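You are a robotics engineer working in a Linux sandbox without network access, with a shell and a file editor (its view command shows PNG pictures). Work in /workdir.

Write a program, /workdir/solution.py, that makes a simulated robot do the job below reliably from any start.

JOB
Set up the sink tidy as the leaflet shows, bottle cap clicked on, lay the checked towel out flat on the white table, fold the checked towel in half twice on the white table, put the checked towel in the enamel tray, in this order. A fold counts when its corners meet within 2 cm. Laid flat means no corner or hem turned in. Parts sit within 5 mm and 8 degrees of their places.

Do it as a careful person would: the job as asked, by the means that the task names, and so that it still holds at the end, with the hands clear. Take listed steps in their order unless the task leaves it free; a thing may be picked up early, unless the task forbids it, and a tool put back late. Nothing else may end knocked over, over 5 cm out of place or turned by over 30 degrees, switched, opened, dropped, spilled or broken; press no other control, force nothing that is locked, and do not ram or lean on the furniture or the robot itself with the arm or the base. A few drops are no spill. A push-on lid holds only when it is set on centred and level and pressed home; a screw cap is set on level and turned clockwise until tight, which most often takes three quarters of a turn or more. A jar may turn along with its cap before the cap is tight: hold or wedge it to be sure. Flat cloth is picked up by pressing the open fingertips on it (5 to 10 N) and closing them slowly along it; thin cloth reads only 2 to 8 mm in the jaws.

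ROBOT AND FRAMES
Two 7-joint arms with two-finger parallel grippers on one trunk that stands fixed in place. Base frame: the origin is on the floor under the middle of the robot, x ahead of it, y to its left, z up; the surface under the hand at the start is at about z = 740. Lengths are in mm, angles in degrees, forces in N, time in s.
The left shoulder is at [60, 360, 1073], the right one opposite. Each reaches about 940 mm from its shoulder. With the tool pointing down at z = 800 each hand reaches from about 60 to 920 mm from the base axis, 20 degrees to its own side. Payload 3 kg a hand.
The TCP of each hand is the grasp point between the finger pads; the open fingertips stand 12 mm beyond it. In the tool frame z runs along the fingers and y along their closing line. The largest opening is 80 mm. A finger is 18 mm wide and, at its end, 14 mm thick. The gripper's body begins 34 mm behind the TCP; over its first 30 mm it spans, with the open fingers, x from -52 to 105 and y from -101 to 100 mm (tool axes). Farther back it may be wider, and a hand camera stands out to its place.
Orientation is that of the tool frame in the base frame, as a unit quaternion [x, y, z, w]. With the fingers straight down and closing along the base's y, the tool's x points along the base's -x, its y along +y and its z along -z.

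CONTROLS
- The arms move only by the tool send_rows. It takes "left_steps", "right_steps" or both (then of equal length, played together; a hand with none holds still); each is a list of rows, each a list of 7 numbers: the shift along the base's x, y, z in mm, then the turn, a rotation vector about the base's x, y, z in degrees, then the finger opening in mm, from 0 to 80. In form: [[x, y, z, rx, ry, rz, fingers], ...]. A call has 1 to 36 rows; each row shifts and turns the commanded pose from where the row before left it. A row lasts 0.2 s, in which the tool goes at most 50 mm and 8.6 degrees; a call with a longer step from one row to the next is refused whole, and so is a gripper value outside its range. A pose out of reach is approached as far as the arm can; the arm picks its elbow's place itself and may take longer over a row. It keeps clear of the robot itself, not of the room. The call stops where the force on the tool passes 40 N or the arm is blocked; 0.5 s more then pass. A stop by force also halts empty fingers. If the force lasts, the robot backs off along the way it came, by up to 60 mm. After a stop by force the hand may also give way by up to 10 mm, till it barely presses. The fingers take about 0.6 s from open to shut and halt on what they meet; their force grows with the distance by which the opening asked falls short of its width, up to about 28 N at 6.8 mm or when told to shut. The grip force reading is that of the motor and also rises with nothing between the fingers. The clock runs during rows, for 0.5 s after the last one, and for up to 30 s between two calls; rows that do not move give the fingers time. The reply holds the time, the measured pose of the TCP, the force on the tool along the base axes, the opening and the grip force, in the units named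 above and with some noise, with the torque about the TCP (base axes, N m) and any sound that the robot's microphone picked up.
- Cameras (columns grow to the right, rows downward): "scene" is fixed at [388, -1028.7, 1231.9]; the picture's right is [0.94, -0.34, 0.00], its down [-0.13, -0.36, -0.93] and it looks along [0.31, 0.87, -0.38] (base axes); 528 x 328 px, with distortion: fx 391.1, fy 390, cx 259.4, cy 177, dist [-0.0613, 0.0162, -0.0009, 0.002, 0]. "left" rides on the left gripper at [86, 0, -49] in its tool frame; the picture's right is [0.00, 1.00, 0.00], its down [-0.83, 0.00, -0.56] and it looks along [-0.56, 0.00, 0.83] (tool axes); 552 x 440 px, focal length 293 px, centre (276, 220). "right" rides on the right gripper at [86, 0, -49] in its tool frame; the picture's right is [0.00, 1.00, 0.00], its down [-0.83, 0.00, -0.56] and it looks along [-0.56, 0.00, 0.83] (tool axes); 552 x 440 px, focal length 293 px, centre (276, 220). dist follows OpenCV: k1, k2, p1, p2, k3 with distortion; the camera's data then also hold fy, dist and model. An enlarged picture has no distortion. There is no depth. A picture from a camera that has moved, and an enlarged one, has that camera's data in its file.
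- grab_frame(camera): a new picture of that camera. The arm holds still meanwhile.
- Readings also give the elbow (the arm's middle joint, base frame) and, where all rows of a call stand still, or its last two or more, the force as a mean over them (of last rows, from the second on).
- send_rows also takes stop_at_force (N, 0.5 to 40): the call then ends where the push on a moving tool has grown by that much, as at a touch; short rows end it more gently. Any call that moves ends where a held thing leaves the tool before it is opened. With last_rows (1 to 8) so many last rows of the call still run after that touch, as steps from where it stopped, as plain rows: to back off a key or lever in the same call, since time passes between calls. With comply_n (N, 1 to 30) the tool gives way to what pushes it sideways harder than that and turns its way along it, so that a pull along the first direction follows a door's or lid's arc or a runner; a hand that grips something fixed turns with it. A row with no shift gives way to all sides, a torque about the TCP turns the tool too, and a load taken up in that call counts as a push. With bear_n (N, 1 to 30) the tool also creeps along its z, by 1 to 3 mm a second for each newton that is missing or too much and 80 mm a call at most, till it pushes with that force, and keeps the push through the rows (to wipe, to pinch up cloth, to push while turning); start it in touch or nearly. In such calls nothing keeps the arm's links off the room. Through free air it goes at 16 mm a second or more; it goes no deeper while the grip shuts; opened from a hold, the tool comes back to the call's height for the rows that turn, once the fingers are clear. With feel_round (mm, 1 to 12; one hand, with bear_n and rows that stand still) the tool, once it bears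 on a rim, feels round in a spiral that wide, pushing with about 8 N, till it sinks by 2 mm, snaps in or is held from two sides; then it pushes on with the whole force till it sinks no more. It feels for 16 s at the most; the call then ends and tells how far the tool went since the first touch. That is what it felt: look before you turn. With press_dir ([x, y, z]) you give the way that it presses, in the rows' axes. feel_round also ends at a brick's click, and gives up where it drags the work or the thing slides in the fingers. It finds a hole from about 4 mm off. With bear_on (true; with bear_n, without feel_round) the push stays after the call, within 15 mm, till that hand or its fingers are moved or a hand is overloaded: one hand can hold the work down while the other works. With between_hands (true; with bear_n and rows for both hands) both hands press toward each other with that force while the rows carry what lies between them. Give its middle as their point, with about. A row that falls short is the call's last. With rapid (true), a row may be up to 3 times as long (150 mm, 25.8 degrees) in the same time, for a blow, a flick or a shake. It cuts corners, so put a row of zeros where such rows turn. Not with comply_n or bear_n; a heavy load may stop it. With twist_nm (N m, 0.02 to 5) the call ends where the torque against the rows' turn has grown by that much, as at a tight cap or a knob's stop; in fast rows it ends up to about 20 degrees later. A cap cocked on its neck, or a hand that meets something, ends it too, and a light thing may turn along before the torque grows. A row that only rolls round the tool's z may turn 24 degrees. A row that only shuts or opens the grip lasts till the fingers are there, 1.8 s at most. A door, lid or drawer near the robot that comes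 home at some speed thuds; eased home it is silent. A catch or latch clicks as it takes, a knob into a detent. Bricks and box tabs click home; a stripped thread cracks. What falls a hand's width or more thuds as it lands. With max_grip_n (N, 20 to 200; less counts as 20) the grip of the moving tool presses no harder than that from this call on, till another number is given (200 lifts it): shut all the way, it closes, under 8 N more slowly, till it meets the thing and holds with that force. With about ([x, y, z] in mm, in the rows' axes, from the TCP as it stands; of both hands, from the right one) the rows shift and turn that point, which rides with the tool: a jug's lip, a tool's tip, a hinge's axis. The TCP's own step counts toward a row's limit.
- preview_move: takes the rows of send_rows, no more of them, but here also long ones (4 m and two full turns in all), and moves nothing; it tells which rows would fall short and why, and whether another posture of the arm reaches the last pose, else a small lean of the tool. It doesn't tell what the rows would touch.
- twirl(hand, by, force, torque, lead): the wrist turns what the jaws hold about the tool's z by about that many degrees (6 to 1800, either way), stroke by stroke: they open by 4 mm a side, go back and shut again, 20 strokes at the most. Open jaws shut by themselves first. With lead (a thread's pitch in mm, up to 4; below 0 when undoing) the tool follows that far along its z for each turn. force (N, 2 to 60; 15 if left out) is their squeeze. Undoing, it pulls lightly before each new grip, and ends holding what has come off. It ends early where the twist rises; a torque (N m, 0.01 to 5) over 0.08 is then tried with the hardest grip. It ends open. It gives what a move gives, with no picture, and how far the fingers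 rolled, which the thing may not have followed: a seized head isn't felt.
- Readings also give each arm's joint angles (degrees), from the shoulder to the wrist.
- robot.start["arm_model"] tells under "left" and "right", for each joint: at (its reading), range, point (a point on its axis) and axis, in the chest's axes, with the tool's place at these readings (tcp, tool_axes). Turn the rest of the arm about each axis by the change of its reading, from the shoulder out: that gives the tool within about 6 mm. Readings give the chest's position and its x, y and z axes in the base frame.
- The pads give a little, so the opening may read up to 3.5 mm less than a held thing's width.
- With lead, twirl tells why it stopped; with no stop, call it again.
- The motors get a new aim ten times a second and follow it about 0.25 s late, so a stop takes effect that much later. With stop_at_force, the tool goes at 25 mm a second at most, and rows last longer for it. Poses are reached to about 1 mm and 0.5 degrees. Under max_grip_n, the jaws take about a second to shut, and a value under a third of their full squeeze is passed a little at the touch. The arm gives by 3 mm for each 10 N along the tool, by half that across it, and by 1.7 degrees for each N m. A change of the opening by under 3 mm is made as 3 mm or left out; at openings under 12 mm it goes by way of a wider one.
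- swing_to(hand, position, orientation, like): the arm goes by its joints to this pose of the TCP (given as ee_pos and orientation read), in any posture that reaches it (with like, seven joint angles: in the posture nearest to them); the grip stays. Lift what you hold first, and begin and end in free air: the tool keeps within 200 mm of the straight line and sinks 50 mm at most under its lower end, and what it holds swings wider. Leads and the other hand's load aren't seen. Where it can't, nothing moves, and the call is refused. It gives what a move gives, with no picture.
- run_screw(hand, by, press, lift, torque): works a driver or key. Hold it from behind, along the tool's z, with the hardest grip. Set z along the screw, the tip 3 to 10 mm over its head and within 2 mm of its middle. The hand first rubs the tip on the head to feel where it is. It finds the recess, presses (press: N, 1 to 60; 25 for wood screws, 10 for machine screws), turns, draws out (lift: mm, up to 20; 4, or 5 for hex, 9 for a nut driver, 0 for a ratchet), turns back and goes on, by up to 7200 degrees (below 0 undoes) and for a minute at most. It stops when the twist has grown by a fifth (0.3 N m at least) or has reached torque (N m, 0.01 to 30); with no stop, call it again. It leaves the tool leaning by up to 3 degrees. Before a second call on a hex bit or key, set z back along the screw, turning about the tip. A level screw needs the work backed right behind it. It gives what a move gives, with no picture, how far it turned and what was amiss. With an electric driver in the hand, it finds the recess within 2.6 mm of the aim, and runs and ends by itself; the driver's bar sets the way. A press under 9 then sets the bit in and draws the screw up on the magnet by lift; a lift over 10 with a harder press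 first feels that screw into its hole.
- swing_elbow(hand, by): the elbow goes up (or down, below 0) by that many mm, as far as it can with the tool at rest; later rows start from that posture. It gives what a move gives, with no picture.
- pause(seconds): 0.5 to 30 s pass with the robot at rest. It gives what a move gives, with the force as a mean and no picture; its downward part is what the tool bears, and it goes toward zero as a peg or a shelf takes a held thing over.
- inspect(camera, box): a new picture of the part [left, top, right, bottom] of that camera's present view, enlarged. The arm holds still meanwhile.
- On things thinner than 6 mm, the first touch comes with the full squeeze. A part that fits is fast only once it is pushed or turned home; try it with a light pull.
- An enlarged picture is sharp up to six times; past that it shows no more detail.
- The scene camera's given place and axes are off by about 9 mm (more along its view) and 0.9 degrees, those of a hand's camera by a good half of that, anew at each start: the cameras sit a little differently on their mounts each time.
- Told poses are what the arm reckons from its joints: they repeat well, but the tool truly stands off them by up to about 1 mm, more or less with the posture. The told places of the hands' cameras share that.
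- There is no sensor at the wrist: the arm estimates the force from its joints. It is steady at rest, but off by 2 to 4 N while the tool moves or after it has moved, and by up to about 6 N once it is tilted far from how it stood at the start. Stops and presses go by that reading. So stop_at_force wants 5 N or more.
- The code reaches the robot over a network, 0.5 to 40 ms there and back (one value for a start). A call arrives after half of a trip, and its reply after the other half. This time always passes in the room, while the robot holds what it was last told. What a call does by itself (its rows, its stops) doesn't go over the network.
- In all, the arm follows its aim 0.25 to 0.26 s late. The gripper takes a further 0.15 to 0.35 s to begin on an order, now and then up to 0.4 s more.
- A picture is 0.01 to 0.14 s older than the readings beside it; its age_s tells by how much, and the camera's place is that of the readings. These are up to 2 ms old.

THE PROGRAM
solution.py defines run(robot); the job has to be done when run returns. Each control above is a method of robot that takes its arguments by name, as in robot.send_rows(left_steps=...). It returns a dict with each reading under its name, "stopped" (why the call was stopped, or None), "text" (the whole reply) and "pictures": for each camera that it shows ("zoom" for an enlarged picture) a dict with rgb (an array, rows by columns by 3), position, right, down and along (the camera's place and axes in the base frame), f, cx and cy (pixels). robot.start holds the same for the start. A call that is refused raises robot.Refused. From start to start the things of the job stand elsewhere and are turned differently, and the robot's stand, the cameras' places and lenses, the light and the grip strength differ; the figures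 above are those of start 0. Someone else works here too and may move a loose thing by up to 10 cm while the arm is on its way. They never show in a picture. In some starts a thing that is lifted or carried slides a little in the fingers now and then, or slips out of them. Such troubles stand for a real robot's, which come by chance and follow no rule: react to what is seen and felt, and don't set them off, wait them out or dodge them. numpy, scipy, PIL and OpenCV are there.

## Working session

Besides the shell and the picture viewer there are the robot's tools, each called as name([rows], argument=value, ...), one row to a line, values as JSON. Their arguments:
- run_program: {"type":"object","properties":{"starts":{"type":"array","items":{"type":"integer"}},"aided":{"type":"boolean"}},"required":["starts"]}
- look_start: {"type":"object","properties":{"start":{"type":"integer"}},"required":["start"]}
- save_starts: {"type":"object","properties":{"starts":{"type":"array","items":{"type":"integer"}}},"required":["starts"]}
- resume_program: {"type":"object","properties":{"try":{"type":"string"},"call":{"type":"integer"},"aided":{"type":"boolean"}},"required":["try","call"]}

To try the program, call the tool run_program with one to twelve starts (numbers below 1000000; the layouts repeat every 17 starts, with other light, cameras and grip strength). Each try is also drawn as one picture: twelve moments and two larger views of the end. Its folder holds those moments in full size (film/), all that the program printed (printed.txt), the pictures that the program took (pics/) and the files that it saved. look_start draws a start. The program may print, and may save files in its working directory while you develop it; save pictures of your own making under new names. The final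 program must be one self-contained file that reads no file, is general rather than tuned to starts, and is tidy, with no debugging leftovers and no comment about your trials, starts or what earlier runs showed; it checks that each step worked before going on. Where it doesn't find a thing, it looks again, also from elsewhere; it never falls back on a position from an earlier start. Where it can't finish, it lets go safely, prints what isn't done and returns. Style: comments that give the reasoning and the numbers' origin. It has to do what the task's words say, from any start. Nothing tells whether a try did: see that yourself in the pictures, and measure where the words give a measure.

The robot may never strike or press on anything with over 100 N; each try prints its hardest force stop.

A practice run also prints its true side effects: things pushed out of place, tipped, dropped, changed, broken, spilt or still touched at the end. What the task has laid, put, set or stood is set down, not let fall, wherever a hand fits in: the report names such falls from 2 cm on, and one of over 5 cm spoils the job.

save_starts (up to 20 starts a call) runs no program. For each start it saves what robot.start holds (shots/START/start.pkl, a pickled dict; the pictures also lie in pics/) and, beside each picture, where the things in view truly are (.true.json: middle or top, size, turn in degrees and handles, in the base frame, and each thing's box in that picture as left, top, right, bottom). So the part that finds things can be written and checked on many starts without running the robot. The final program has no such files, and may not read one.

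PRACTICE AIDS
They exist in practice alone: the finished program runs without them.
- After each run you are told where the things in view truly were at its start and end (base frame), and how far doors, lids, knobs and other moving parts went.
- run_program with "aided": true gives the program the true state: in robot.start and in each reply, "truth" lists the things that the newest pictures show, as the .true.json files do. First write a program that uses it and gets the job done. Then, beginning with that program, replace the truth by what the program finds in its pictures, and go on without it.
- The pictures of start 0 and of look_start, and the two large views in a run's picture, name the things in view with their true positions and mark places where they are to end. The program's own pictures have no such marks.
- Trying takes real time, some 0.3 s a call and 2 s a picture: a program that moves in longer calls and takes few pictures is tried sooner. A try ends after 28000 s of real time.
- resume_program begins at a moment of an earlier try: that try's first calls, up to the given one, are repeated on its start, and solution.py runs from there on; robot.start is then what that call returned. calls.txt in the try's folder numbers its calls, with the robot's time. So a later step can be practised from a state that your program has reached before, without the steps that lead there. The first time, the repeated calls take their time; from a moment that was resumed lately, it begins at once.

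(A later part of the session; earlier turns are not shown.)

run_program(starts=[0,2,3,4,5,6,9,10,11,12,13,16], aided=true)

```text
start 0: the program ran to its end; ended at 311 s after 139 calls; force stops 0; side effects: none; picture: runs/050_start0/film.png
truly, at the start (base frame, mm): sink tidy middle [501.0, -283.0, 756.0], turned 154.0 degrees; dish sponge middle [700.0, -323.0, 769.0], turned -46.0 degrees; brush cup middle [405.0, -141.0, 773.0], turned -103.0 degrees; pot brush middle [437.0, -440.0, 790.0], turned 97.0 degrees; soap bottle middle [525.0, -425.0, 797.0], turned -146.0 degrees; bottle cap middle [484.0, -151.0, 753.0], turned 22.0 degrees; checked towel middle [543.0, 118.0, 753.0], its own corners [[408.0, -19.0, 741.0], [729.0, 38.0, 741.0], [683.0, 244.0, 741.0], [356.0, 197.0, 741.0]], 39% lying open; white table top [675.0, 70.0, 740.0], turned 90.0 degrees; towel tray top [580.0, 492.0, 744.0], turned -73.0 degrees; sink tidy leaflet middle [865.0, -258.0, 873.0], turned -86.0 degrees; enamel tray middle [580.0, 492.0, 754.0], turned -73.0 degrees
truly, at the end (base frame, mm): sink tidy middle [501.0, -283.0, 756.0], turned 154.0 degrees; dish sponge middle [700.0, -323.0, 769.0], turned -46.0 degrees; brush cup middle [405.0, -141.0, 773.0], turned -103.0 degrees; pot brush middle [437.0, -440.0, 790.0], turned 97.0 degrees; soap bottle middle [525.0, -425.0, 797.0], turned -146.0 degrees; bottle cap middle [484.0, -151.0, 753.0], turned 22.0 degrees; checked towel middle [484.0, 490.0, 748.0], its own corners [[418.0, 358.0, 747.0], [418.0, 356.0, 745.0], [417.0, 361.0, 752.0], [419.0, 352.0, 752.0]], 27% lying open; white table top [675.0, 70.0, 740.0], turned 90.0 degrees; towel tray top [478.0, 482.0, 744.0], turned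 -1.0 degrees; enamel tray middle [478.0, 482.0, 754.0], turned -1.0 degrees
flat [353, 517, 353, 511] 745.0; F1 [-2  4] [4 7]; 
h140 [4.9, 4.9, 4.9] slack 4 aside 4 opened [[16, 78, 8], [18, 66, 14]]  [[3, -9, 8], [2, -14, 8]]  [[3, -8, 8], [2, -13, 7]]  [[1, -9, 6], [2, -15, 5]]  [[0, -8, 6], [2, -14, 6]] fold2 16 [[2, -4], [0, -8], [2, -15]]; loaded 9 [[0, 2], [-1, 5], [1, -4]];

start 2: the program ran to its end; ended at 337 s after 154 calls; force stops 0; side effects: none; picture: runs/050_start2/film.png
truly, at the start (base frame, mm): sink tidy middle [609.0, -203.0, 756.0], turned 89.0 degrees; dish sponge middle [761.0, -268.0, 769.0], turned 138.0 degrees; brush cup middle [544.0, -384.0, 773.0], turned -134.0 degrees; pot brush middle [626.0, -448.0, 790.0], turned -7.0 degrees; soap bottle middle [770.0, -157.0, 797.0], turned -179.0 degrees; bottle cap middle [458.0, -405.0, 753.0], turned -19.0 degrees; checked towel middle [654.0, 69.0, 753.0], its own corners [[467.0, 23.0, 741.0], [771.0, -95.0, 741.0], [839.0, 110.0, 742.0], [535.0, 234.0, 741.0]], 40% lying open; white table top [775.0, 70.0, 740.0], turned 90.0 degrees; towel tray top [747.0, 500.0, 744.0], turned -79.0 degrees
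truly, at the end (base frame, mm): sink tidy middle [609.0, -203.0, 756.0], turned 89.0 degrees; dish sponge middle [761.0, -268.0, 769.0], turned 138.0 degrees; brush cup middle [544.0, -384.0, 773.0], turned -134.0 degrees; pot brush middle [626.0, -448.0, 790.0], turned -7.0 degrees; soap bottle middle [770.0, -157.0, 797.0], turned -179.0 degrees; bottle cap middle [458.0, -405.0, 753.0], turned -19.0 degrees; checked towel middle [528.0, 512.0, 748.0], its own corners [[442.0, 382.0, 747.0], [439.0, 387.0, 745.0], [441.0, 407.0, 750.0], [444.0, 387.0, 749.0]], 26% lying open; white table top [775.0, 70.0, 740.0], turned 90.0 degrees; towel tray top [539.0, 506.0, 744.0], turned 0.0 degrees; enamel tray middle [539.0, 506.0, 754.0], turned 0.0 degrees
flat [355, 516, 353, 512] 744.0; F1 [-3  6] [2 7]; 
h140 [4.7, 3.9, 3.9] slack 6 aside 1 opened [[4, 14, 7], [2, -3, 7]]  [[4, 10, 6], [3, -3, 6]]  [[8, 11, 6], [3, -3, 6]]  [[6, 7, 6], [2, -4, 3]]  [[2, 8, 5], [2, -4, 3]] fold2 14 [[3, -6], [2, 8], [2, -4]]; loaded 25 [[3, -5], [2, 20], [5, 0]];

start 3: the program ran to its end; ended at 345 s after 154 calls; force stops 0; side effects: none; picture: runs/050_start3/film.png
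truly, at the start (base frame, mm): sink tidy middle [547.0, -189.0, 756.0], turned -180.0 degrees; dish sponge middle [768.0, -227.0, 769.0], turned 130.0 degrees; brush cup middle [463.0, -427.0, 773.0], turned 123.0 degrees; pot brush middle [809.0, -451.0, 790.0], turned 165.0 degrees; soap bottle middle [595.0, -325.0, 797.0], turned 81.0 degrees; bottle cap middle [475.0, -540.0, 753.0], turned -65.0 degrees; checked towel middle [700.0, 41.0, 753.0], its own corners [[542.0, -70.0, 741.0], [868.0, -70.0, 741.0], [861.0, 141.0, 743.0], [530.0, 152.0, 741.0]], 39% lying open; white table top [775.0, 20.0, 740.0], turned 90.0 degrees; towel tray top [685.0, 376.0, 744.0], turned -90.0 degrees; enamel tray middle [685.0, 376.0, 754.0], turned -90.0 degrees
truly, at the end (base frame, mm): sink tidy middle [547.0, -189.0, 756.0], turned -180.0 degrees; dish sponge middle [768.0, -227.0, 769.0], turned 130.0 degrees; brush cup middle [463.0, -427.0, 773.0], turned 123.0 degrees; pot brush middle [809.0, -451.0, 790.0], turned 165.0 degrees; soap bottle middle [595.0, -325.0, 797.0], turned 81.0 degrees; bottle cap middle [475.0, -540.0, 753.0], turned -65.0 degrees; checked towel middle [540.0, 466.0, 747.0], its own corners [[460.0, 333.0, 747.0], [455.0, 338.0, 746.0], [478.0, 345.0, 758.0], [471.0, 336.0, 753.0]], 27% lying open; white table top [775.0, 20.0, 740.0], turned 90.0 degrees; towel tray top [542.0, 468.0, 744.0], turned 0.0 degrees; enamel tray middle [542.0, 468.0, 754.0], turned 0.0 degrees
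flat [356, 515, 353, 514] 745.0; F1 [-3  6] [4 8]; 
h140 [14.0, 3.2, 3.4] slack 6 aside 3 opened [[10, 58, 7], [7, 33, 33]]  [[21, 3, 16], [8, -8, 11]]  [[20, 3, 15], [8, -8, 10]]  [[19, 0, 14], [8, -8, 8]]  [[13, -5, 11], [7, -8, 7]] fold2 18 [[2, -6], [13, -5], [7, -8]]; loaded 27 [[5, -5], [23, 7], [16, -2]];

start 4: the program ran to its end; ended at 299 s after 127 calls; force stops 0; side effects: none; picture: runs/050_start4/film.png
truly, at the start (base frame, mm): sink tidy middle [568.0, -382.0, 756.0], turned -89.0 degrees; dish sponge middle [447.0, -419.0, 769.0], turned 113.0 degrees; brush cup middle [608.0, -208.0, 773.0], turned 59.0 degrees; pot brush middle [591.0, -505.0, 790.0], turned 111.0 degrees; soap bottle middle [777.0, -445.0, 797.0], turned -57.0 degrees; bottle cap middle [786.0, -341.0, 753.0], turned 35.0 degrees; checked towel middle [617.0, 6.0, 753.0], its own corners [[466.0, -114.0, 741.0], [791.0, -97.0, 741.0], [768.0, 119.0, 743.0], [440.0, 108.0, 741.0]], 40% lying open; white table top [775.0, 20.0, 740.0], turned 90.0 degrees; towel tray top [621.0, 330.0, 744.0], turned -92.0 degrees; enamel tray middle [621.0, 330.0, 754.0], turned -92.0 degrees
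truly, at the end (base frame, mm): sink tidy middle [568.0, -382.0, 756.0], turned -89.0 degrees; dish sponge middle [447.0, -419.0, 769.0], turned 113.0 degrees; brush cup middle [608.0, -208.0, 773.0], turned 59.0 degrees; pot brush middle [591.0, -505.0, 790.0], turned 111.0 degrees; soap bottle middle [777.0, -445.0, 797.0], turned -57.0 degrees; bottle cap middle [786.0, -341.0, 753.0], turned 35.0 degrees; checked towel middle [521.0, 427.0, 749.0], its own corners [[430.0, 315.0, 747.0], [430.0, 314.0, 745.0], [425.0, 316.0, 751.0], [425.0, 304.0, 752.0]], 26% lying open; white table top [775.0, 20.0, 740.0], turned 90.0 degrees; towel tray top [538.0, 414.0, 744.0], turned 0.0 degrees; enamel tray middle [538.0, 414.0, 754.0], turned 0.0 degrees
flat [354, 517, 354, 512] 746.0; F1 [-2  6] [4 7]; 
h140 [15.0, 15.0, 15.0] slack 10 aside 2 opened [[11, 52, 16], [4, 39, 24]]  [[1, -11, 6], [-2, -17, 5]]  [[1, -11, 6], [-2, -17, 5]]  [[-1, -13, 7], [-2, -16, 6]]  [[-4, -13, 6], [-4, -16, 5]] fold2 18 [[1, -6], [-4, -13], [-4, -17]]; loaded 13 [[0, 1], [-5, 2], [-5, -10]];

start 5: the program ran to its end; ended at 333 s after 143 calls; force stops 0; side effects: none; picture: runs/050_start5/film.png
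truly, at the start (base frame, mm): sink tidy middle [578.0, -408.0, 756.0], turned -125.0 degrees; dish sponge middle [714.0, -125.0, 769.0], turned -78.0 degrees; brush cup middle [398.0, -261.0, 773.0], turned -160.0 degrees; pot brush middle [499.0, -164.0, 790.0], turned -48.0 degrees; soap bottle middle [594.0, -224.0, 797.0], turned 150.0 degrees; bottle cap middle [346.0, -396.0, 753.0], turned 93.0 degrees; checked towel middle [568.0, 117.0, 753.0], its own corners [[387.0, 52.0, 741.0], [702.0, -34.0, 741.0], [747.0, 177.0, 747.0], [433.0, 268.0, 741.0]], 39% lying open; white table top [675.0, 70.0, 740.0], turned 90.0 degrees; towel tray top [567.0, 452.0, 744.0], turned -97.0 degrees; enamel tray middle [567.0, 452.0, 754.0], turned -97.0 degrees; sink tidy leaflet middle [869.0, -265.0, 873.0], turned -87.0 degrees
truly, at the end (base frame, mm): sink tidy middle [578.0, -408.0, 756.0], turned -125.0 degrees; dish sponge middle [714.0, -125.0, 769.0], turned -78.0 degrees; brush cup middle [398.0, -261.0, 773.0], turned -160.0 degrees; pot brush middle [499.0, -164.0, 790.0], turned -48.0 degrees; soap bottle middle [594.0, -224.0, 797.0], turned 150.0 degrees; bottle cap middle [346.0, -396.0, 753.0], turned 93.0 degrees; checked towel middle [467.0, 533.0, 748.0], its own corners [[400.0, 397.0, 747.0], [399.0, 397.0, 745.0], [402.0, 411.0, 750.0], [405.0, 397.0, 753.0]], 27% lying open; white table top [675.0, 70.0, 740.0], turned 90.0 degrees; towel tray top [466.0, 523.0, 744.0], turned 1.0 degrees; enamel tray middle [466.0, 523.0, 754.0], turned 1.0 degrees
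flat [352, 516, 354, 513] 745.0; F1 [0 5] [3 6]; 
h140 [3.3, 3.3, 3.3] slack 5 aside -0 opened [[7, 15, 24], [5, 15, 33]]  [[2, 6, 7], [3, -9, 9]]  [[2, 6, 7], [3, -9, 9]]  [[2, 6, 6], [3, -9, 9]]  [[1, 5, 5], [4, -9, 7]] fold2 14 [[0, -5], [0, 4], [3, -10]]; loaded 15 [[1, 0], [3, 14], [6, 0]];

start 6: the program ran to its end; ended at 358 s after 154 calls; force stops 0; side effects: none; picture: runs/050_start6/film.png
truly, at the start (base frame, mm): sink tidy middle [513.0, -355.0, 756.0], turned 58.0 degrees; dish sponge middle [580.0, -150.0, 769.0], turned -112.0 degrees; brush cup middle [467.0, -193.0, 773.0], turned 142.0 degrees; pot brush middle [305.0, -273.0, 790.0], turned 16.0 degrees; soap bottle middle [678.0, -315.0, 797.0], turned 2.0 degrees; bottle cap middle [367.0, -187.0, 753.0], turned -106.0 degrees; checked towel middle [499.0, 157.0, 751.0], its own corners [[341.0, 42.0, 741.0], [667.0, 41.0, 741.0], [658.0, 255.0, 741.0], [327.0, 261.0, 741.0]], 43% lying open; white table top [625.0, 70.0, 740.0], turned 90.0 degrees; towel tray top [478.0, 461.0, 744.0], turned -69.0 degrees; sink tidy leaflet middle [842.0, -181.0, 873.0], turned -84.0 degrees; enamel tray middle [478.0, 461.0, 754.0], turned -69.0 degrees
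truly, at the end (base frame, mm): sink tidy middle [513.0, -355.0, 756.0], turned 58.0 degrees; dish sponge middle [580.0, -150.0, 769.0], turned -112.0 degrees; brush cup middle [467.0, -193.0, 773.0], turned 142.0 degrees; pot brush middle [305.0, -273.0, 790.0], turned 16.0 degrees; soap bottle middle [678.0, -315.0, 797.0], turned 2.0 degrees; bottle cap middle [367.0, -187.0, 753.0], turned -106.0 degrees; checked towel middle [476.0, 505.0, 748.0], its own corners [[409.0, 367.0, 747.0], [404.0, 372.0, 745.0], [411.0, 381.0, 751.0], [411.0, 370.0, 751.0]], 26% lying open; white table top [625.0, 70.0, 740.0], turned 90.0 degrees; towel tray top [473.0, 494.0, 744.0], turned 0.0 degrees; enamel tray middle [473.0, 494.0, 754.0], turned 0.0 degrees
flat [354, 516, 354, 511] 744.0; F1 [-3  5] [3 7]; 
h140 [3.6, 3.6, 3.8] slack 5 aside 4 opened [[8, 58, 9], [5, 8, 30]]  [[5, -8, 6], [2, -7, 5]]  [[5, -8, 6], [2, -7, 5]]  [[4, -8, 6], [2, -7, 5]]  [[1, -9, 6], [1, -6, 5]] fold2 11 [[3, -5], [1, -9], [1, -6]]; loaded 15 [[5, -5], [7, 9], [7, -2]];

start 9: the program ran to its end; ended at 305 s after 129 calls; force stops 0; side effects: none; picture: runs/050_start9/film.png
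truly, at the start (base frame, mm): sink tidy middle [607.0, -199.0, 756.0], turned 22.0 degrees; dish sponge middle [711.0, -361.0, 769.0], turned 92.0 degrees; brush cup middle [454.0, -204.0, 773.0], turned 21.0 degrees; pot brush middle [613.0, -357.0, 790.0], turned 174.0 degrees; soap bottle middle [570.0, -459.0, 797.0], turned 115.0 degrees; bottle cap middle [339.0, -458.0, 753.0], turned 97.0 degrees; checked towel middle [565.0, 65.0, 753.0], its own corners [[374.0, 39.0, 741.0], [664.0, -111.0, 741.0], [754.0, 87.0, 743.0], [465.0, 242.0, 741.0]], 39% lying open; white table top [675.0, 20.0, 740.0], turned 90.0 degrees; towel tray top [630.0, 354.0, 744.0], turned -98.0 degrees; sink tidy leaflet middle [891.0, -318.0, 873.0], turned -80.0 degrees; enamel tray middle [630.0, 354.0, 754.0], turned -98.0 degrees
truly, at the end (base frame, mm): sink tidy middle [607.0, -199.0, 756.0], turned 22.0 degrees; dish sponge middle [711.0, -361.0, 769.0], turned 92.0 degrees; brush cup middle [454.0, -204.0, 773.0], turned 21.0 degrees; pot brush middle [613.0, -357.0, 790.0], turned 174.0 degrees; soap bottle middle [570.0, -459.0, 797.0], turned 115.0 degrees; bottle cap middle [339.0, -458.0, 753.0], turned 97.0 degrees; checked towel middle [452.0, 476.0, 748.0], its own corners [[359.0, 351.0, 749.0], [359.0, 351.0, 747.0], [359.0, 378.0, 757.0], [359.0, 365.0, 750.0]], 26% lying open; white table top [675.0, 20.0, 740.0], turned 90.0 degrees; towel tray top [471.0, 459.0, 744.0], turned 0.0 degrees; enamel tray middle [471.0, 459.0, 754.0], turned 0.0 degrees
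flat [354, 516, 352, 511] 746.0; F1 [-1  6] [2 8]; 
h140 [7.8, 5.9, 5.9] slack 5 aside 1 opened [[5, 16, 14], [3, 3, 13]]  [[5, 16, 13], [3, 2, 9]]  [[5, 16, 13], [3, 2, 9]]  [[4, 13, 11], [3, 2, 7]]  [[3, 10, 12], [2, 2, 5]] fold2 19 [[2, -6], [3, 10], [2, 2]]; loaded 29 [[0, 0], [0, 27], [0, 14]];

start 10: the program ran to its end; ended at 328 s after 146 calls; force stops 0; side effects: none; picture: runs/050_start10/film.png
truly, at the start (base frame, mm): sink tidy middle [581.0, -275.0, 756.0], turned 75.0 degrees; dish sponge middle [733.0, -298.0, 769.0], turned -147.0 degrees; brush cup middle [833.0, -188.0, 773.0], turned 158.0 degrees; pot brush middle [667.0, -513.0, 790.0], turned 166.0 degrees; soap bottle middle [564.0, -446.0, 797.0], turned -83.0 degrees; bottle cap middle [598.0, -522.0, 753.0], turned 57.0 degrees; checked towel middle [678.0, 27.0, 753.0], its own corners [[527.0, -92.0, 741.0], [852.0, -75.0, 741.0], [831.0, 138.0, 742.0], [501.0, 128.0, 741.0]], 40% lying open; white table top [825.0, 20.0, 740.0], turned 90.0 degrees; towel tray top [690.0, 390.0, 744.0], turned -78.0 degrees; enamel tray middle [690.0, 390.0, 754.0], turned -78.0 degrees
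truly, at the end (base frame, mm): sink tidy middle [581.0, -275.0, 756.0], turned 75.0 degrees; dish sponge middle [733.0, -298.0, 769.0], turned -147.0 degrees; brush cup middle [833.0, -188.0, 773.0], turned 158.0 degrees; pot brush middle [667.0, -513.0, 790.0], turned 166.0 degrees; soap bottle middle [564.0, -446.0, 797.0], turned -83.0 degrees; bottle cap middle [598.0, -522.0, 753.0], turned 57.0 degrees; checked towel middle [585.0, 452.0, 748.0], its own corners [[504.0, 319.0, 747.0], [501.0, 324.0, 745.0], [509.0, 338.0, 755.0], [508.0, 327.0, 750.0]], 26% lying open; white table top [825.0, 20.0, 740.0], turned 90.0 degrees; towel tray top [594.0, 442.0, 744.0], turned -1.0 degrees; enamel tray middle [594.0, 442.0, 754.0], turned -1.0 degrees
flat [355, 515, 354, 513] 744.0; F1 [-3  5] [4 6]; 
h140 [13.4, 3.8, 4.2] slack 4 aside 3 opened [[10, 66, 13], [5, 52, 25]]  [[14, -2, 12], [4, -4, 7]]  [[14, -1, 12], [4, -4, 7]]  [[14, -2, 11], [4, -4, 6]]  [[12, -3, 9], [4, -4, 3]] fold2 15 [[3, -5], [12, -3], [4, -4]]; loaded 21 [[3, -5], [8, 14], [7, 3]];

start 11: the program ran to its end; ended at 349 s after 153 calls; force stops 0; side effects: none; picture: runs/050_start11/film.png
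truly, at the start (base frame, mm): sink tidy middle [556.0, -380.0, 756.0], turned -90.0 degrees; dish sponge middle [619.0, -236.0, 769.0], turned 80.0 degrees; brush cup middle [526.0, -233.0, 773.0], turned -110.0 degrees; pot brush middle [516.0, -545.0, 790.0], turned 99.0 degrees; soap bottle middle [441.0, -412.0, 797.0], turned 74.0 degrees; bottle cap middle [587.0, -508.0, 753.0], turned -112.0 degrees; checked towel middle [628.0, 12.0, 753.0], its own corners [[480.0, -111.0, 741.0], [805.0, -85.0, 741.0], [780.0, 127.0, 742.0], [449.0, 109.0, 741.0]], 40% lying open; white table top [725.0, 20.0, 740.0], turned 90.0 degrees; towel tray top [669.0, 431.0, 744.0], turned -73.0 degrees; sink tidy leaflet middle [900.0, -331.0, 873.0], turned -83.0 degrees
truly, at the end (base frame, mm): sink tidy middle [556.0, -380.0, 756.0], turned -90.0 degrees; dish sponge middle [619.0, -236.0, 769.0], turned 80.0 degrees; brush cup middle [526.0, -233.0, 773.0], turned -110.0 degrees; pot brush middle [516.0, -545.0, 790.0], turned 99.0 degrees; soap bottle middle [441.0, -412.0, 797.0], turned 74.0 degrees; bottle cap middle [587.0, -508.0, 753.0], turned -112.0 degrees; checked towel middle [484.0, 438.0, 747.0], its own corners [[407.0, 297.0, 747.0], [405.0, 301.0, 745.0], [411.0, 329.0, 751.0], [416.0, 310.0, 756.0]], 27% lying open; white table top [725.0, 20.0, 740.0], turned 90.0 degrees; towel tray top [487.0, 429.0, 744.0], turned 1.0 degrees; enamel tray middle [487.0, 429.0, 754.0], turned 1.0 degrees
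flat [354, 516, 354, 514] 744.0; F1 [-2  5] [2 5]; 
h140 [6.5, 6.1, 6.1] slack 3 aside 0 opened [[6, 16, 8], [9, 5, 15]]  [[5, 15, 7], [9, 4, 10]]  [[5, 15, 6], [9, 4, 9]]  [[6, 11, 7], [9, 3, 8]]  [[5, 11, 7], [8, 3, 8]] fold2 16 [[1, -4], [5, 11], [8, 3]]; loaded 32 [[2, -4], [6, 28], [11, 9]];

start 12: the program ran to its end; ended at 306 s after 135 calls; force stops 0; side effects: none; picture: runs/050_start12/film.png
truly, at the start (base frame, mm): sink tidy middle [569.0, -488.0, 756.0], turned 111.0 degrees; dish sponge middle [574.0, -193.0, 769.0], turned 39.0 degrees; brush cup middle [502.0, -340.0, 773.0], turned 87.0 degrees; pot brush middle [410.0, -201.0, 790.0], turned -48.0 degrees; soap bottle middle [622.0, -300.0, 797.0], turned -16.0 degrees; bottle cap middle [409.0, -362.0, 753.0], turned 29.0 degrees; checked towel middle [635.0, 89.0, 753.0], its own corners [[447.0, 47.0, 741.0], [748.0, -78.0, 741.0], [820.0, 126.0, 743.0], [520.0, 257.0, 741.0]], 40% lying open; white table top [725.0, 20.0, 740.0], turned 90.0 degrees; towel tray top [602.0, 428.0, 744.0], turned -72.0 degrees; enamel tray middle [602.0, 428.0, 754.0], turned -72.0 degrees
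truly, at the end (base frame, mm): sink tidy middle [569.0, -488.0, 756.0], turned 111.0 degrees; dish sponge middle [574.0, -193.0, 769.0], turned 39.0 degrees; brush cup middle [502.0, -340.0, 773.0], turned 87.0 degrees; pot brush middle [410.0, -201.0, 790.0], turned -48.0 degrees; soap bottle middle [622.0, -300.0, 797.0], turned -16.0 degrees; bottle cap middle [409.0, -362.0, 753.0], turned 29.0 degrees; checked towel middle [498.0, 438.0, 748.0], its own corners [[434.0, 306.0, 747.0], [433.0, 301.0, 745.0], [436.0, 308.0, 754.0], [437.0, 301.0, 751.0]], 26% lying open; white table top [725.0, 20.0, 740.0], turned 90.0 degrees; towel tray top [493.0, 435.0, 744.0], turned 0.0 degrees; enamel tray middle [493.0, 435.0, 754.0], turned 0.0 degrees
flat [355, 517, 352, 514] 747.0; F1 [-3  4] [3 7]; 
h140 [14.8, 14.8, 14.8] slack 7 aside 3 opened [[8, 55, 7], [5, 41, 24]]  [[5, -6, 12], [4, -14, 5]]  [[5, -7, 9], [4, -14, 5]]  [[5, -7, 9], [4, -14, 5]]  [[3, -8, 9], [4, -14, 5]] fold2 15 [[3, -4], [3, -8], [4, -14]]; loaded 12 [[1, 5], [3, 7], [4, 0]];

start 13: the program crashed; ended at 371 s after 169 calls; force stops 1, the hardest at 40 N; side effects: none; picture: runs/050_start13/film.png
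truly, at the start (base frame, mm): sink tidy middle [422.0, -391.0, 756.0], turned -86.0 degrees; dish sponge middle [534.0, -273.0, 769.0], turned -12.0 degrees; brush cup middle [565.0, -406.0, 773.0], turned 86.0 degrees; pot brush middle [330.0, -244.0, 790.0], turned -163.0 degrees; soap bottle middle [418.0, -130.0, 797.0], turned 108.0 degrees; bottle cap middle [294.0, -412.0, 753.0], turned -124.0 degrees; checked towel middle [533.0, 79.0, 753.0], its own corners [[353.0, 10.0, 741.0], [668.0, -71.0, 741.0], [711.0, 141.0, 742.0], [395.0, 227.0, 741.0]], 39% lying open; white table top [625.0, 70.0, 740.0], turned 90.0 degrees; towel tray top [564.0, 404.0, 744.0], turned -69.0 degrees; enamel tray middle [564.0, 404.0, 754.0], turned -69.0 degrees; sink tidy leaflet middle [820.0, -266.0, 873.0], turned -98.0 degrees
truly, at the end (base frame, mm): sink tidy middle [422.0, -391.0, 756.0], turned -86.0 degrees; dish sponge middle [534.0, -273.0, 769.0], turned -12.0 degrees; brush cup middle [565.0, -406.0, 773.0], turned 86.0 degrees; pot brush middle [330.0, -244.0, 790.0], turned -163.0 degrees; soap bottle middle [418.0, -130.0, 797.0], turned 108.0 degrees; bottle cap middle [294.0, -412.0, 753.0], turned -124.0 degrees; checked towel middle [475.0, 298.0, 741.0], its own corners [[292.0, 38.0, 741.0], [645.0, 37.0, 741.0], [653.0, 549.0, 741.0], [302.0, 551.0, 741.0]], 100% lying open; white table top [625.0, 70.0, 740.0], turned 90.0 degrees; towel tray top [564.0, 750.0, 744.0], turned -69.0 degrees; sink tidy leaflet middle [820.0, -266.0, 873.0], turned -98.0 degrees
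flat [352, 514, 352, 511] 744.0; flat [352, 514, 352, 511] 744.0; flat [352, 513, 352, 511] 745.0; flat [352, 513, 352, 511] 745.0; flat [353, 514, 351, 512] 746.0; flat [353, 514, 351, 512] 746.0; flat [353, 512, 351, 513] 746.0; flat [353, 512, 351, 513] 746.0; Traceback (most recent call last):
  File "<frozen runpy>", line 203, in _run_module_as_main
  File "<frozen runpy>", line 88, in _run_code
  File "solution.py", line 1098, in run
    towel.lay_flat()
    ~~~~~~~~~~~~~~^^
  File "solution.py", line 815, in lay_flat
    self.smooth()
    ~~~~~~~~~~~^^
  File "solution.py", line 798, in smooth
    self.overview(np.array([self.near + TOWEL_DEPTH / 2, cloth.middle[1]]), tag='smooth')
    ~~~~~~~~~~~~~^^^^^^^^^^^^^^^^^^^^^^^^^^^^^^^^^^^^^^^^^^^^^^^^^^^^^^^^^^^^^^^^^^^^^^^^
  File "solution.py", line 636, in overview
    self.room.travel({'right': self.room.park['right'], 'left': goal})
    ~~~~~~~~~~~~~~~~^^^^^^^^^^^^^^^^^^^^^^^^^^^^^^^^^^^^^^^^^^^^^^^^^^
  File "solution.py", line 580, in travel
    ways = {hand: self.way(hand, goal) for hand, goal in goals.items()}
                  ~~~~~~~~^^^^^^^^^^^^
  File "solution.py", line 575, in way
    return [*ends, goal]
             ^^^^
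UnboundLocalError: cannot access local variable 'ends' where it is not associated with a value

start 16: the program ran to its end; ended at 357 s after 147 calls; force stops 1, the hardest at 40 N; side effects: none; picture: runs/050_start16/film.png
truly, at the start (base frame, mm): sink tidy middle [671.0, -328.0, 756.0], turned -47.0 degrees; dish sponge middle [568.0, -133.0, 769.0], turned 110.0 degrees; brush cup middle [370.0, -210.0, 773.0], turned -44.0 degrees; pot brush middle [488.0, -375.0, 790.0], turned 40.0 degrees; soap bottle middle [521.0, -234.0, 797.0], turned 51.0 degrees; bottle cap middle [484.0, -457.0, 753.0], turned 135.0 degrees; checked towel middle [516.0, 81.0, 750.0], its own corners [[394.0, -72.0, 741.0], [709.0, 12.0, 741.0], [646.0, 216.0, 741.0], [323.0, 137.0, 741.0]], 44% lying open; white table top [675.0, 70.0, 740.0], turned 90.0 degrees; towel tray top [510.0, 395.0, 744.0], turned -101.0 degrees; enamel tray middle [510.0, 395.0, 754.0], turned -101.0 degrees; sink tidy leaflet middle [910.0, -220.0, 873.0], turned -90.0 degrees
truly, at the end (base frame, mm): sink tidy middle [671.0, -328.0, 756.0], turned -47.0 degrees; dish sponge middle [568.0, -133.0, 769.0], turned 110.0 degrees; brush cup middle [370.0, -210.0, 773.0], turned -44.0 degrees; pot brush middle [488.0, -375.0, 790.0], turned 40.0 degrees; soap bottle middle [521.0, -234.0, 797.0], turned 51.0 degrees; bottle cap middle [484.0, -457.0, 753.0], turned 135.0 degrees; checked towel middle [459.0, 182.0, 743.0], its own corners [[378.0, 53.0, 743.0], [375.0, 59.0, 741.0], [376.0, 69.0, 756.0], [379.0, 53.0, 746.0]], 27% lying open; white table top [675.0, 70.0, 740.0], turned 90.0 degrees; towel tray top [469.0, 520.0, 744.0], turned 0.0 degrees; enamel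 tray middle [469.0, 520.0, 754.0], turned 0.0 degrees
flat [247, 498, 352, 517] 763.0; flat [354, 514, 354, 513] 746.0; F1 [-3  6] [3 7]; 
h140 [5.0, 3.8, 4.1] slack 6 aside 1 opened [[3, 20, 19], [4, -8, 5]]  [[2, 20, 17], [3, -6, 5]]  [[2, 20, 17], [3, -6, 6]]  [[2, 18, 16], [3, -6, 6]]  [[1, 10, 15], [4, -6, 5]] fold2 21 [[3, -6], [1, 10], [4, -6]]; GAVE UP the towel left the fingers
```

```bash
cd /workdir; ls; ls src dev; wc -l src/*.py dev/*.py; cat dev/mk.sh; cat src/a_head.py src/b_rig.py
```

```text
__pycache__
dev
pics
runs
shots
solution.py
src
start0
tmp
dev:
base.py
cl.py
cl2.py
clear.py
crop.py
e1.py
e2.py
e3.py
e4.py
e5.py
e6.py
e7.py
e8.py
e9.py
ed.py
f1.py
f2.py
f3.py
f4.py
g1.py
h0.py
h1.py
h2.py
h3.py
k0.py
k1.py
k2.py
k3.py
k4.py
last.sh
lay2.py
layouts.py
lib.py
m0.py
m1.py
mk.sh
mont.py
n1.py
n2.py
o1.py
o2.py
o2r.py
o3.py
o3r.py
p1.py
p2.py
pk.py
pm.py
q1.py
r.py
res.sh
sim0.py
t1.py
u1.py
u2.py
u3.py
u4.py

src:
a_head.py
b_rig.py
c1_shapes.py
c2_view.py
c4_cloth.py
d_plan.py
e_room.py
g_towel.py
z_dbg.py
    48 src/a_head.py
   137 src/b_rig.py
   122 src/c1_shapes.py
   126 src/c2_view.py
    56 src/c4_cloth.py
    58 src/d_plan.py
    43 src/e_room.py
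   371 src/g_towel.py
    42 src/z_dbg.py
   115 dev/base.py
    20 dev/cl.py
     8 dev/cl2.py
    18 dev/clear.py
     9 dev/crop.py
    18 dev/e1.py
    25 dev/e2.py
    47 dev/e3.py
    46 dev/e4.py
    13 dev/e5.py
    11 dev/e6.py
    49 dev/e7.py
    55 dev/e8.py
    22 dev/e9.py
     4 dev/ed.py
    46 dev/f1.py
    91 dev/f2.py
    89 dev/f3.py
    12 dev/f4.py
   212 dev/g1.py
    93 dev/h0.py
   142 dev/h1.py
   180 dev/h2.py
   194 dev/h3.py
    74 dev/k0.py
    90 dev/k1.py
    56 dev/k2.py
   113 dev/k3.py
   144 dev/k4.py
    31 dev/lay2.py
    44 dev/layouts.py
    43 dev/lib.py
   132 dev/m0.py
    67 dev/m1.py
    17 dev/mont.py
    27 dev/n1.py
    18 dev/n2.py
    34 dev/o1.py
    49 dev/o2.py
     5 dev/o2r.py
    26 dev/o3.py
     4 dev/o3r.py
    28 dev/p1.py
    20 dev/p2.py
    11 dev/pk.py
    13 dev/pm.py
    23 dev/q1.py
     3 dev/r.py
    13 dev/sim0.py
    12 dev/t1.py
    35 dev/u1.py
    73 dev/u2.py
    52 dev/u3.py
    13 dev/u4.py
  3792 total
#!/bin/bash
cd /workdir; F=""; for a in "$@"; do F="$F dev/$a.py"; done; cat src/[a-y]*.py src/z_dbg.py $F > solution.py; python3 -m py_compile solution.py; date
import cv2
import numpy as np
from scipy import ndimage
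from scipy.optimize import least_squares
from scipy.spatial.transform import Rotation

TABLE = 740.0
HANDS = ('left', 'right')
SHOULDER = {'left': np.array([60.0, 360.0]), 'right': np.array([60.0, -360.0])}
SHOULDER_HEIGHT = 1073.0
FINGERS_DOWN = Rotation.from_quat([0, 1, 0, 0])
CAMERA_AT = np.array([86.0, 0.0, -49.0])
CAMERA_AXES = np.array([[0, 1, 0], [-0.8255, 0, -0.5644], [-0.5644, 0, 0.8255]]).T  # right, down, along


class GiveUp(Exception):
    """A step could not be done."""


def heading(degrees):
    return np.array([np.cos(np.radians(degrees)), np.sin(np.radians(degrees))])


def bearing(vector):
    return np.degrees(np.arctan2(vector[1], vector[0]))


def wrap(angle, middle=0.0, period=360.0):
    """The angle, changed by whole periods to lie nearest to middle."""
    return (angle - middle + period / 2) % period - period / 2 + middle


def unit(vector):
    return vector / np.linalg.norm(vector)


def pose(xy, z, yaw, pitch=0.0, roll=0.0):
    return np.array([xy[0], xy[1], z, yaw, pitch, roll], float)


def at_height(at, z):
    return np.r_[at[:2], z, at[3:]]


def attitude(at):
    return Rotation.from_euler('ZYX', at[3:], degrees=True) * FINGERS_DOWN


class Rig:
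    """The robot, with the newest readings and the pose each hand was last told."""

    def __init__(self, robot):
        self.robot = robot
        self.state = dict(robot.start)
        self.aim = {hand: self.measured(hand) for hand in HANDS}
        self.grip = {hand: min(80.0, self.width(hand)) for hand in HANDS}

    def call(self, name, **arguments):
        reply = getattr(self.robot, name)(**arguments)
        self.state.update(reply)
        return reply

    def measured(self, hand):
        at = np.array(self.state[hand + '_ee_pos'], float)
        turn = Rotation.from_quat(self.state[hand + '_orientation']) * FINGERS_DOWN.inv()
        yaw, pitch, roll = turn.as_euler('ZYX', degrees=True)
        return pose(at, at[2], wrap(yaw, middle_yaw(hand, at)), pitch, roll)

    def force(self, hand):
        return np.array(self.state[hand + '_wrist_force'], float)

    def width(self, hand):
        return self.state[hand + '_grip_width']

    def rows(self, legs):
        """Rows along straight legs; a leg is a dict of goals by hand, with its step in mm a row."""
        hands = [hand for hand in HANDS if any(hand in leg for leg in legs)]
        at = {hand: self.aim[hand] for hand in hands}
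        rows = {hand: [] for hand in hands}
        for leg in legs:
            way = {hand: leg.get(hand, at[hand]) - at[hand] for hand in hands}
            count = max(max(np.linalg.norm(w[:3]) / leg.get('step', 45), np.abs(w[3:]).sum() / 8.2, 1)
                        for w in way.values())
            count = int(np.ceil(count))
            for hand in hands:
                for _ in range(count):
                    goal = at[hand] + way[hand] / count
                    turn = (attitude(goal) * attitude(at[hand]).inv()).as_rotvec(degrees=True)
                    rows[hand].append([float(v) for v in (*(goal - at[hand])[:3], *turn, self.grip[hand])])
                    at[hand] = goal
        for hand in hands:  # the arm follows late, and is to be at rest when the call returns
            rows[hand].append([0.0] * 6 + [self.grip[hand]])
        return rows, at

    def move(self, *legs, **options):
        """Runs the legs; returns why the motion ended early, or None."""
        rows, goals = self.rows(legs)
        stopped = None
        for first in range(0, len(next(iter(rows.values()))), 36):
            steps = {hand + '_steps': rows[hand][first:first + 36] for hand in rows}
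            reply = self.call('send_rows', **steps, **options)
            stopped = reply['stopped'] or ('short' if 'short by' in reply['text'] else None)
            if stopped == 'short': log('   SHORT', np.round(list(goals.values())).tolist(), [l[:10] + l[62:150] for l in reply['text'].split('\n') if 'short' in l])  #D
            elif stopped and 'as was asked' not in stopped: log('   STOP', stopped[:90], np.round([self.measured(h) for h in goals]).tolist())  #D
            if stopped:
                break
        misses = {hand: np.linalg.norm(self.measured(hand)[:3] - goal[:3]) for hand, goal in goals.items()}
        if stopped == 'short' and max(misses.values()) < 10:
            stopped = None
        for hand, goal in goals.items():
            self.aim[hand] = goal if misses[hand] < 6 and not stopped else self.measured(hand)
        return stopped

    def go(self, hand, goal, step=45, **options):
        return self.move({hand: goal, 'step': step}, **options)

    def shifted(self, hands, by, step=45):
        return {**{hand: self.aim[hand] + np.r_[by, 0, 0, 0] for hand in hands}, 'step': step}

    def shift(self, hands, by, step=45, **options):
        return self.move(self.shifted(hands, by, step), **options)

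    def swing(self, hand, goal):
        """Goes by the joints, to the posture with the elbow on top; tells whether there was a way."""
        try:
            self.call('swing_to', hand=hand, position=goal[:3].tolist(), like=upright_joints(hand, goal).tolist(),
                      orientation=attitude(goal).as_quat().tolist())
        except self.robot.Refused:
            log('   swing refused', hand, np.round(goal).tolist())  #D
            return False
        self.aim[hand] = goal if np.linalg.norm(self.measured(hand)[:3] - goal[:3]) < 6 else self.measured(hand)
        return True

    def unwind(self, hand):
        """Long runs of rows let the elbow drift sideways, toward the joints' stops; this sets it upright."""
        drift = np.array(self.state[hand + '_joint angles']) - upright_joints(hand, self.aim[hand])
        if np.abs(drift[[0, 2]]).max() > 22:
            self.swing(hand, self.aim[hand])

    def jaws(self, hands, opening, **options):
        self.grip.update({hand: float(opening) for hand in hands})
        steps = {hand + '_steps': [[0.0] * 6 + [float(opening)]] for hand in hands}
        return self.call('send_rows', **steps, **options)['stopped']

    def jaws_one_sided(self, hand, opening, still, pace):
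        """Works the jaws by pace mm a row while the hand follows, so that the finger on the side still stays where
        it is. The gripper answers about a row later than the arm, so one of them is given a row's start."""
        first = self.grip[hand]
        count = int(np.ceil(abs(opening - first) / pace))
        shares = np.clip(np.arange(count + 4) / count, 0, 1)
        later = np.r_[0, shares[:-1]]
        moves, widths = (shares, later) if opening < first else (later, shares)
        way = (first - opening) / 2 * still
        steps = [[*map(float, share * way), 0.0, 0.0, 0.0, 0.0, float(first + width * (opening - first))]
                 for share, width in zip(np.diff(moves), widths[1:])]
        self.call('send_rows', **{hand + '_steps': steps}, max_grip_n=200)
        self.aim[hand] = self.aim[hand] + np.r_[way, 0, 0, 0, 0]
        self.grip[hand] = float(opening)


def middle_yaw(hand, xy):
    """The yaw at the middle of the last joint's range (-209 to 119 degrees)."""
    return bearing(xy[:2] - SHOULDER[hand]) + (45 if hand == 'right' else -45)


def wrist_of(hand, at):
    """The wrist from the shoulder. By the arm model it lies 210 mm behind the TCP and 88 mm to the near side."""
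    axis = attitude(at).apply([0, 0, 1])
    arm = at[:3] - 210 * axis - np.r_[SHOULDER[hand], SHOULDER_HEIGHT]
    return arm - 88 * unit(arm - (arm @ axis) * axis)


def upright_joints(hand, at):
    """Roughly the joint angles for a pose with the elbow on top; the links are 327 and 393 mm long."""
    wrist = wrist_of(hand, at)
    span = np.clip(np.linalg.norm(wrist), 220, 715)
    shoulder = (np.degrees(np.arccos(wrist[2] / np.linalg.norm(wrist)))
                - np.degrees(np.arccos((327 ** 2 + span ** 2 - 393 ** 2) / (2 * 327 * span))) - 14.6)
    elbow = 26.8 + np.degrees(np.arccos((span ** 2 - 327 ** 2 - 393 ** 2) / (2 * 327 * 393)))
    lean = at[4] * np.cos(np.radians(at[3] - bearing(wrist)))
    mirror = 1 if hand == 'right' else -1
    return np.array([mirror * bearing(wrist), shoulder, 0, elbow, 0, 180 - shoulder - elbow + lean,
                     mirror * (bearing(wrist) - at[3])])
```

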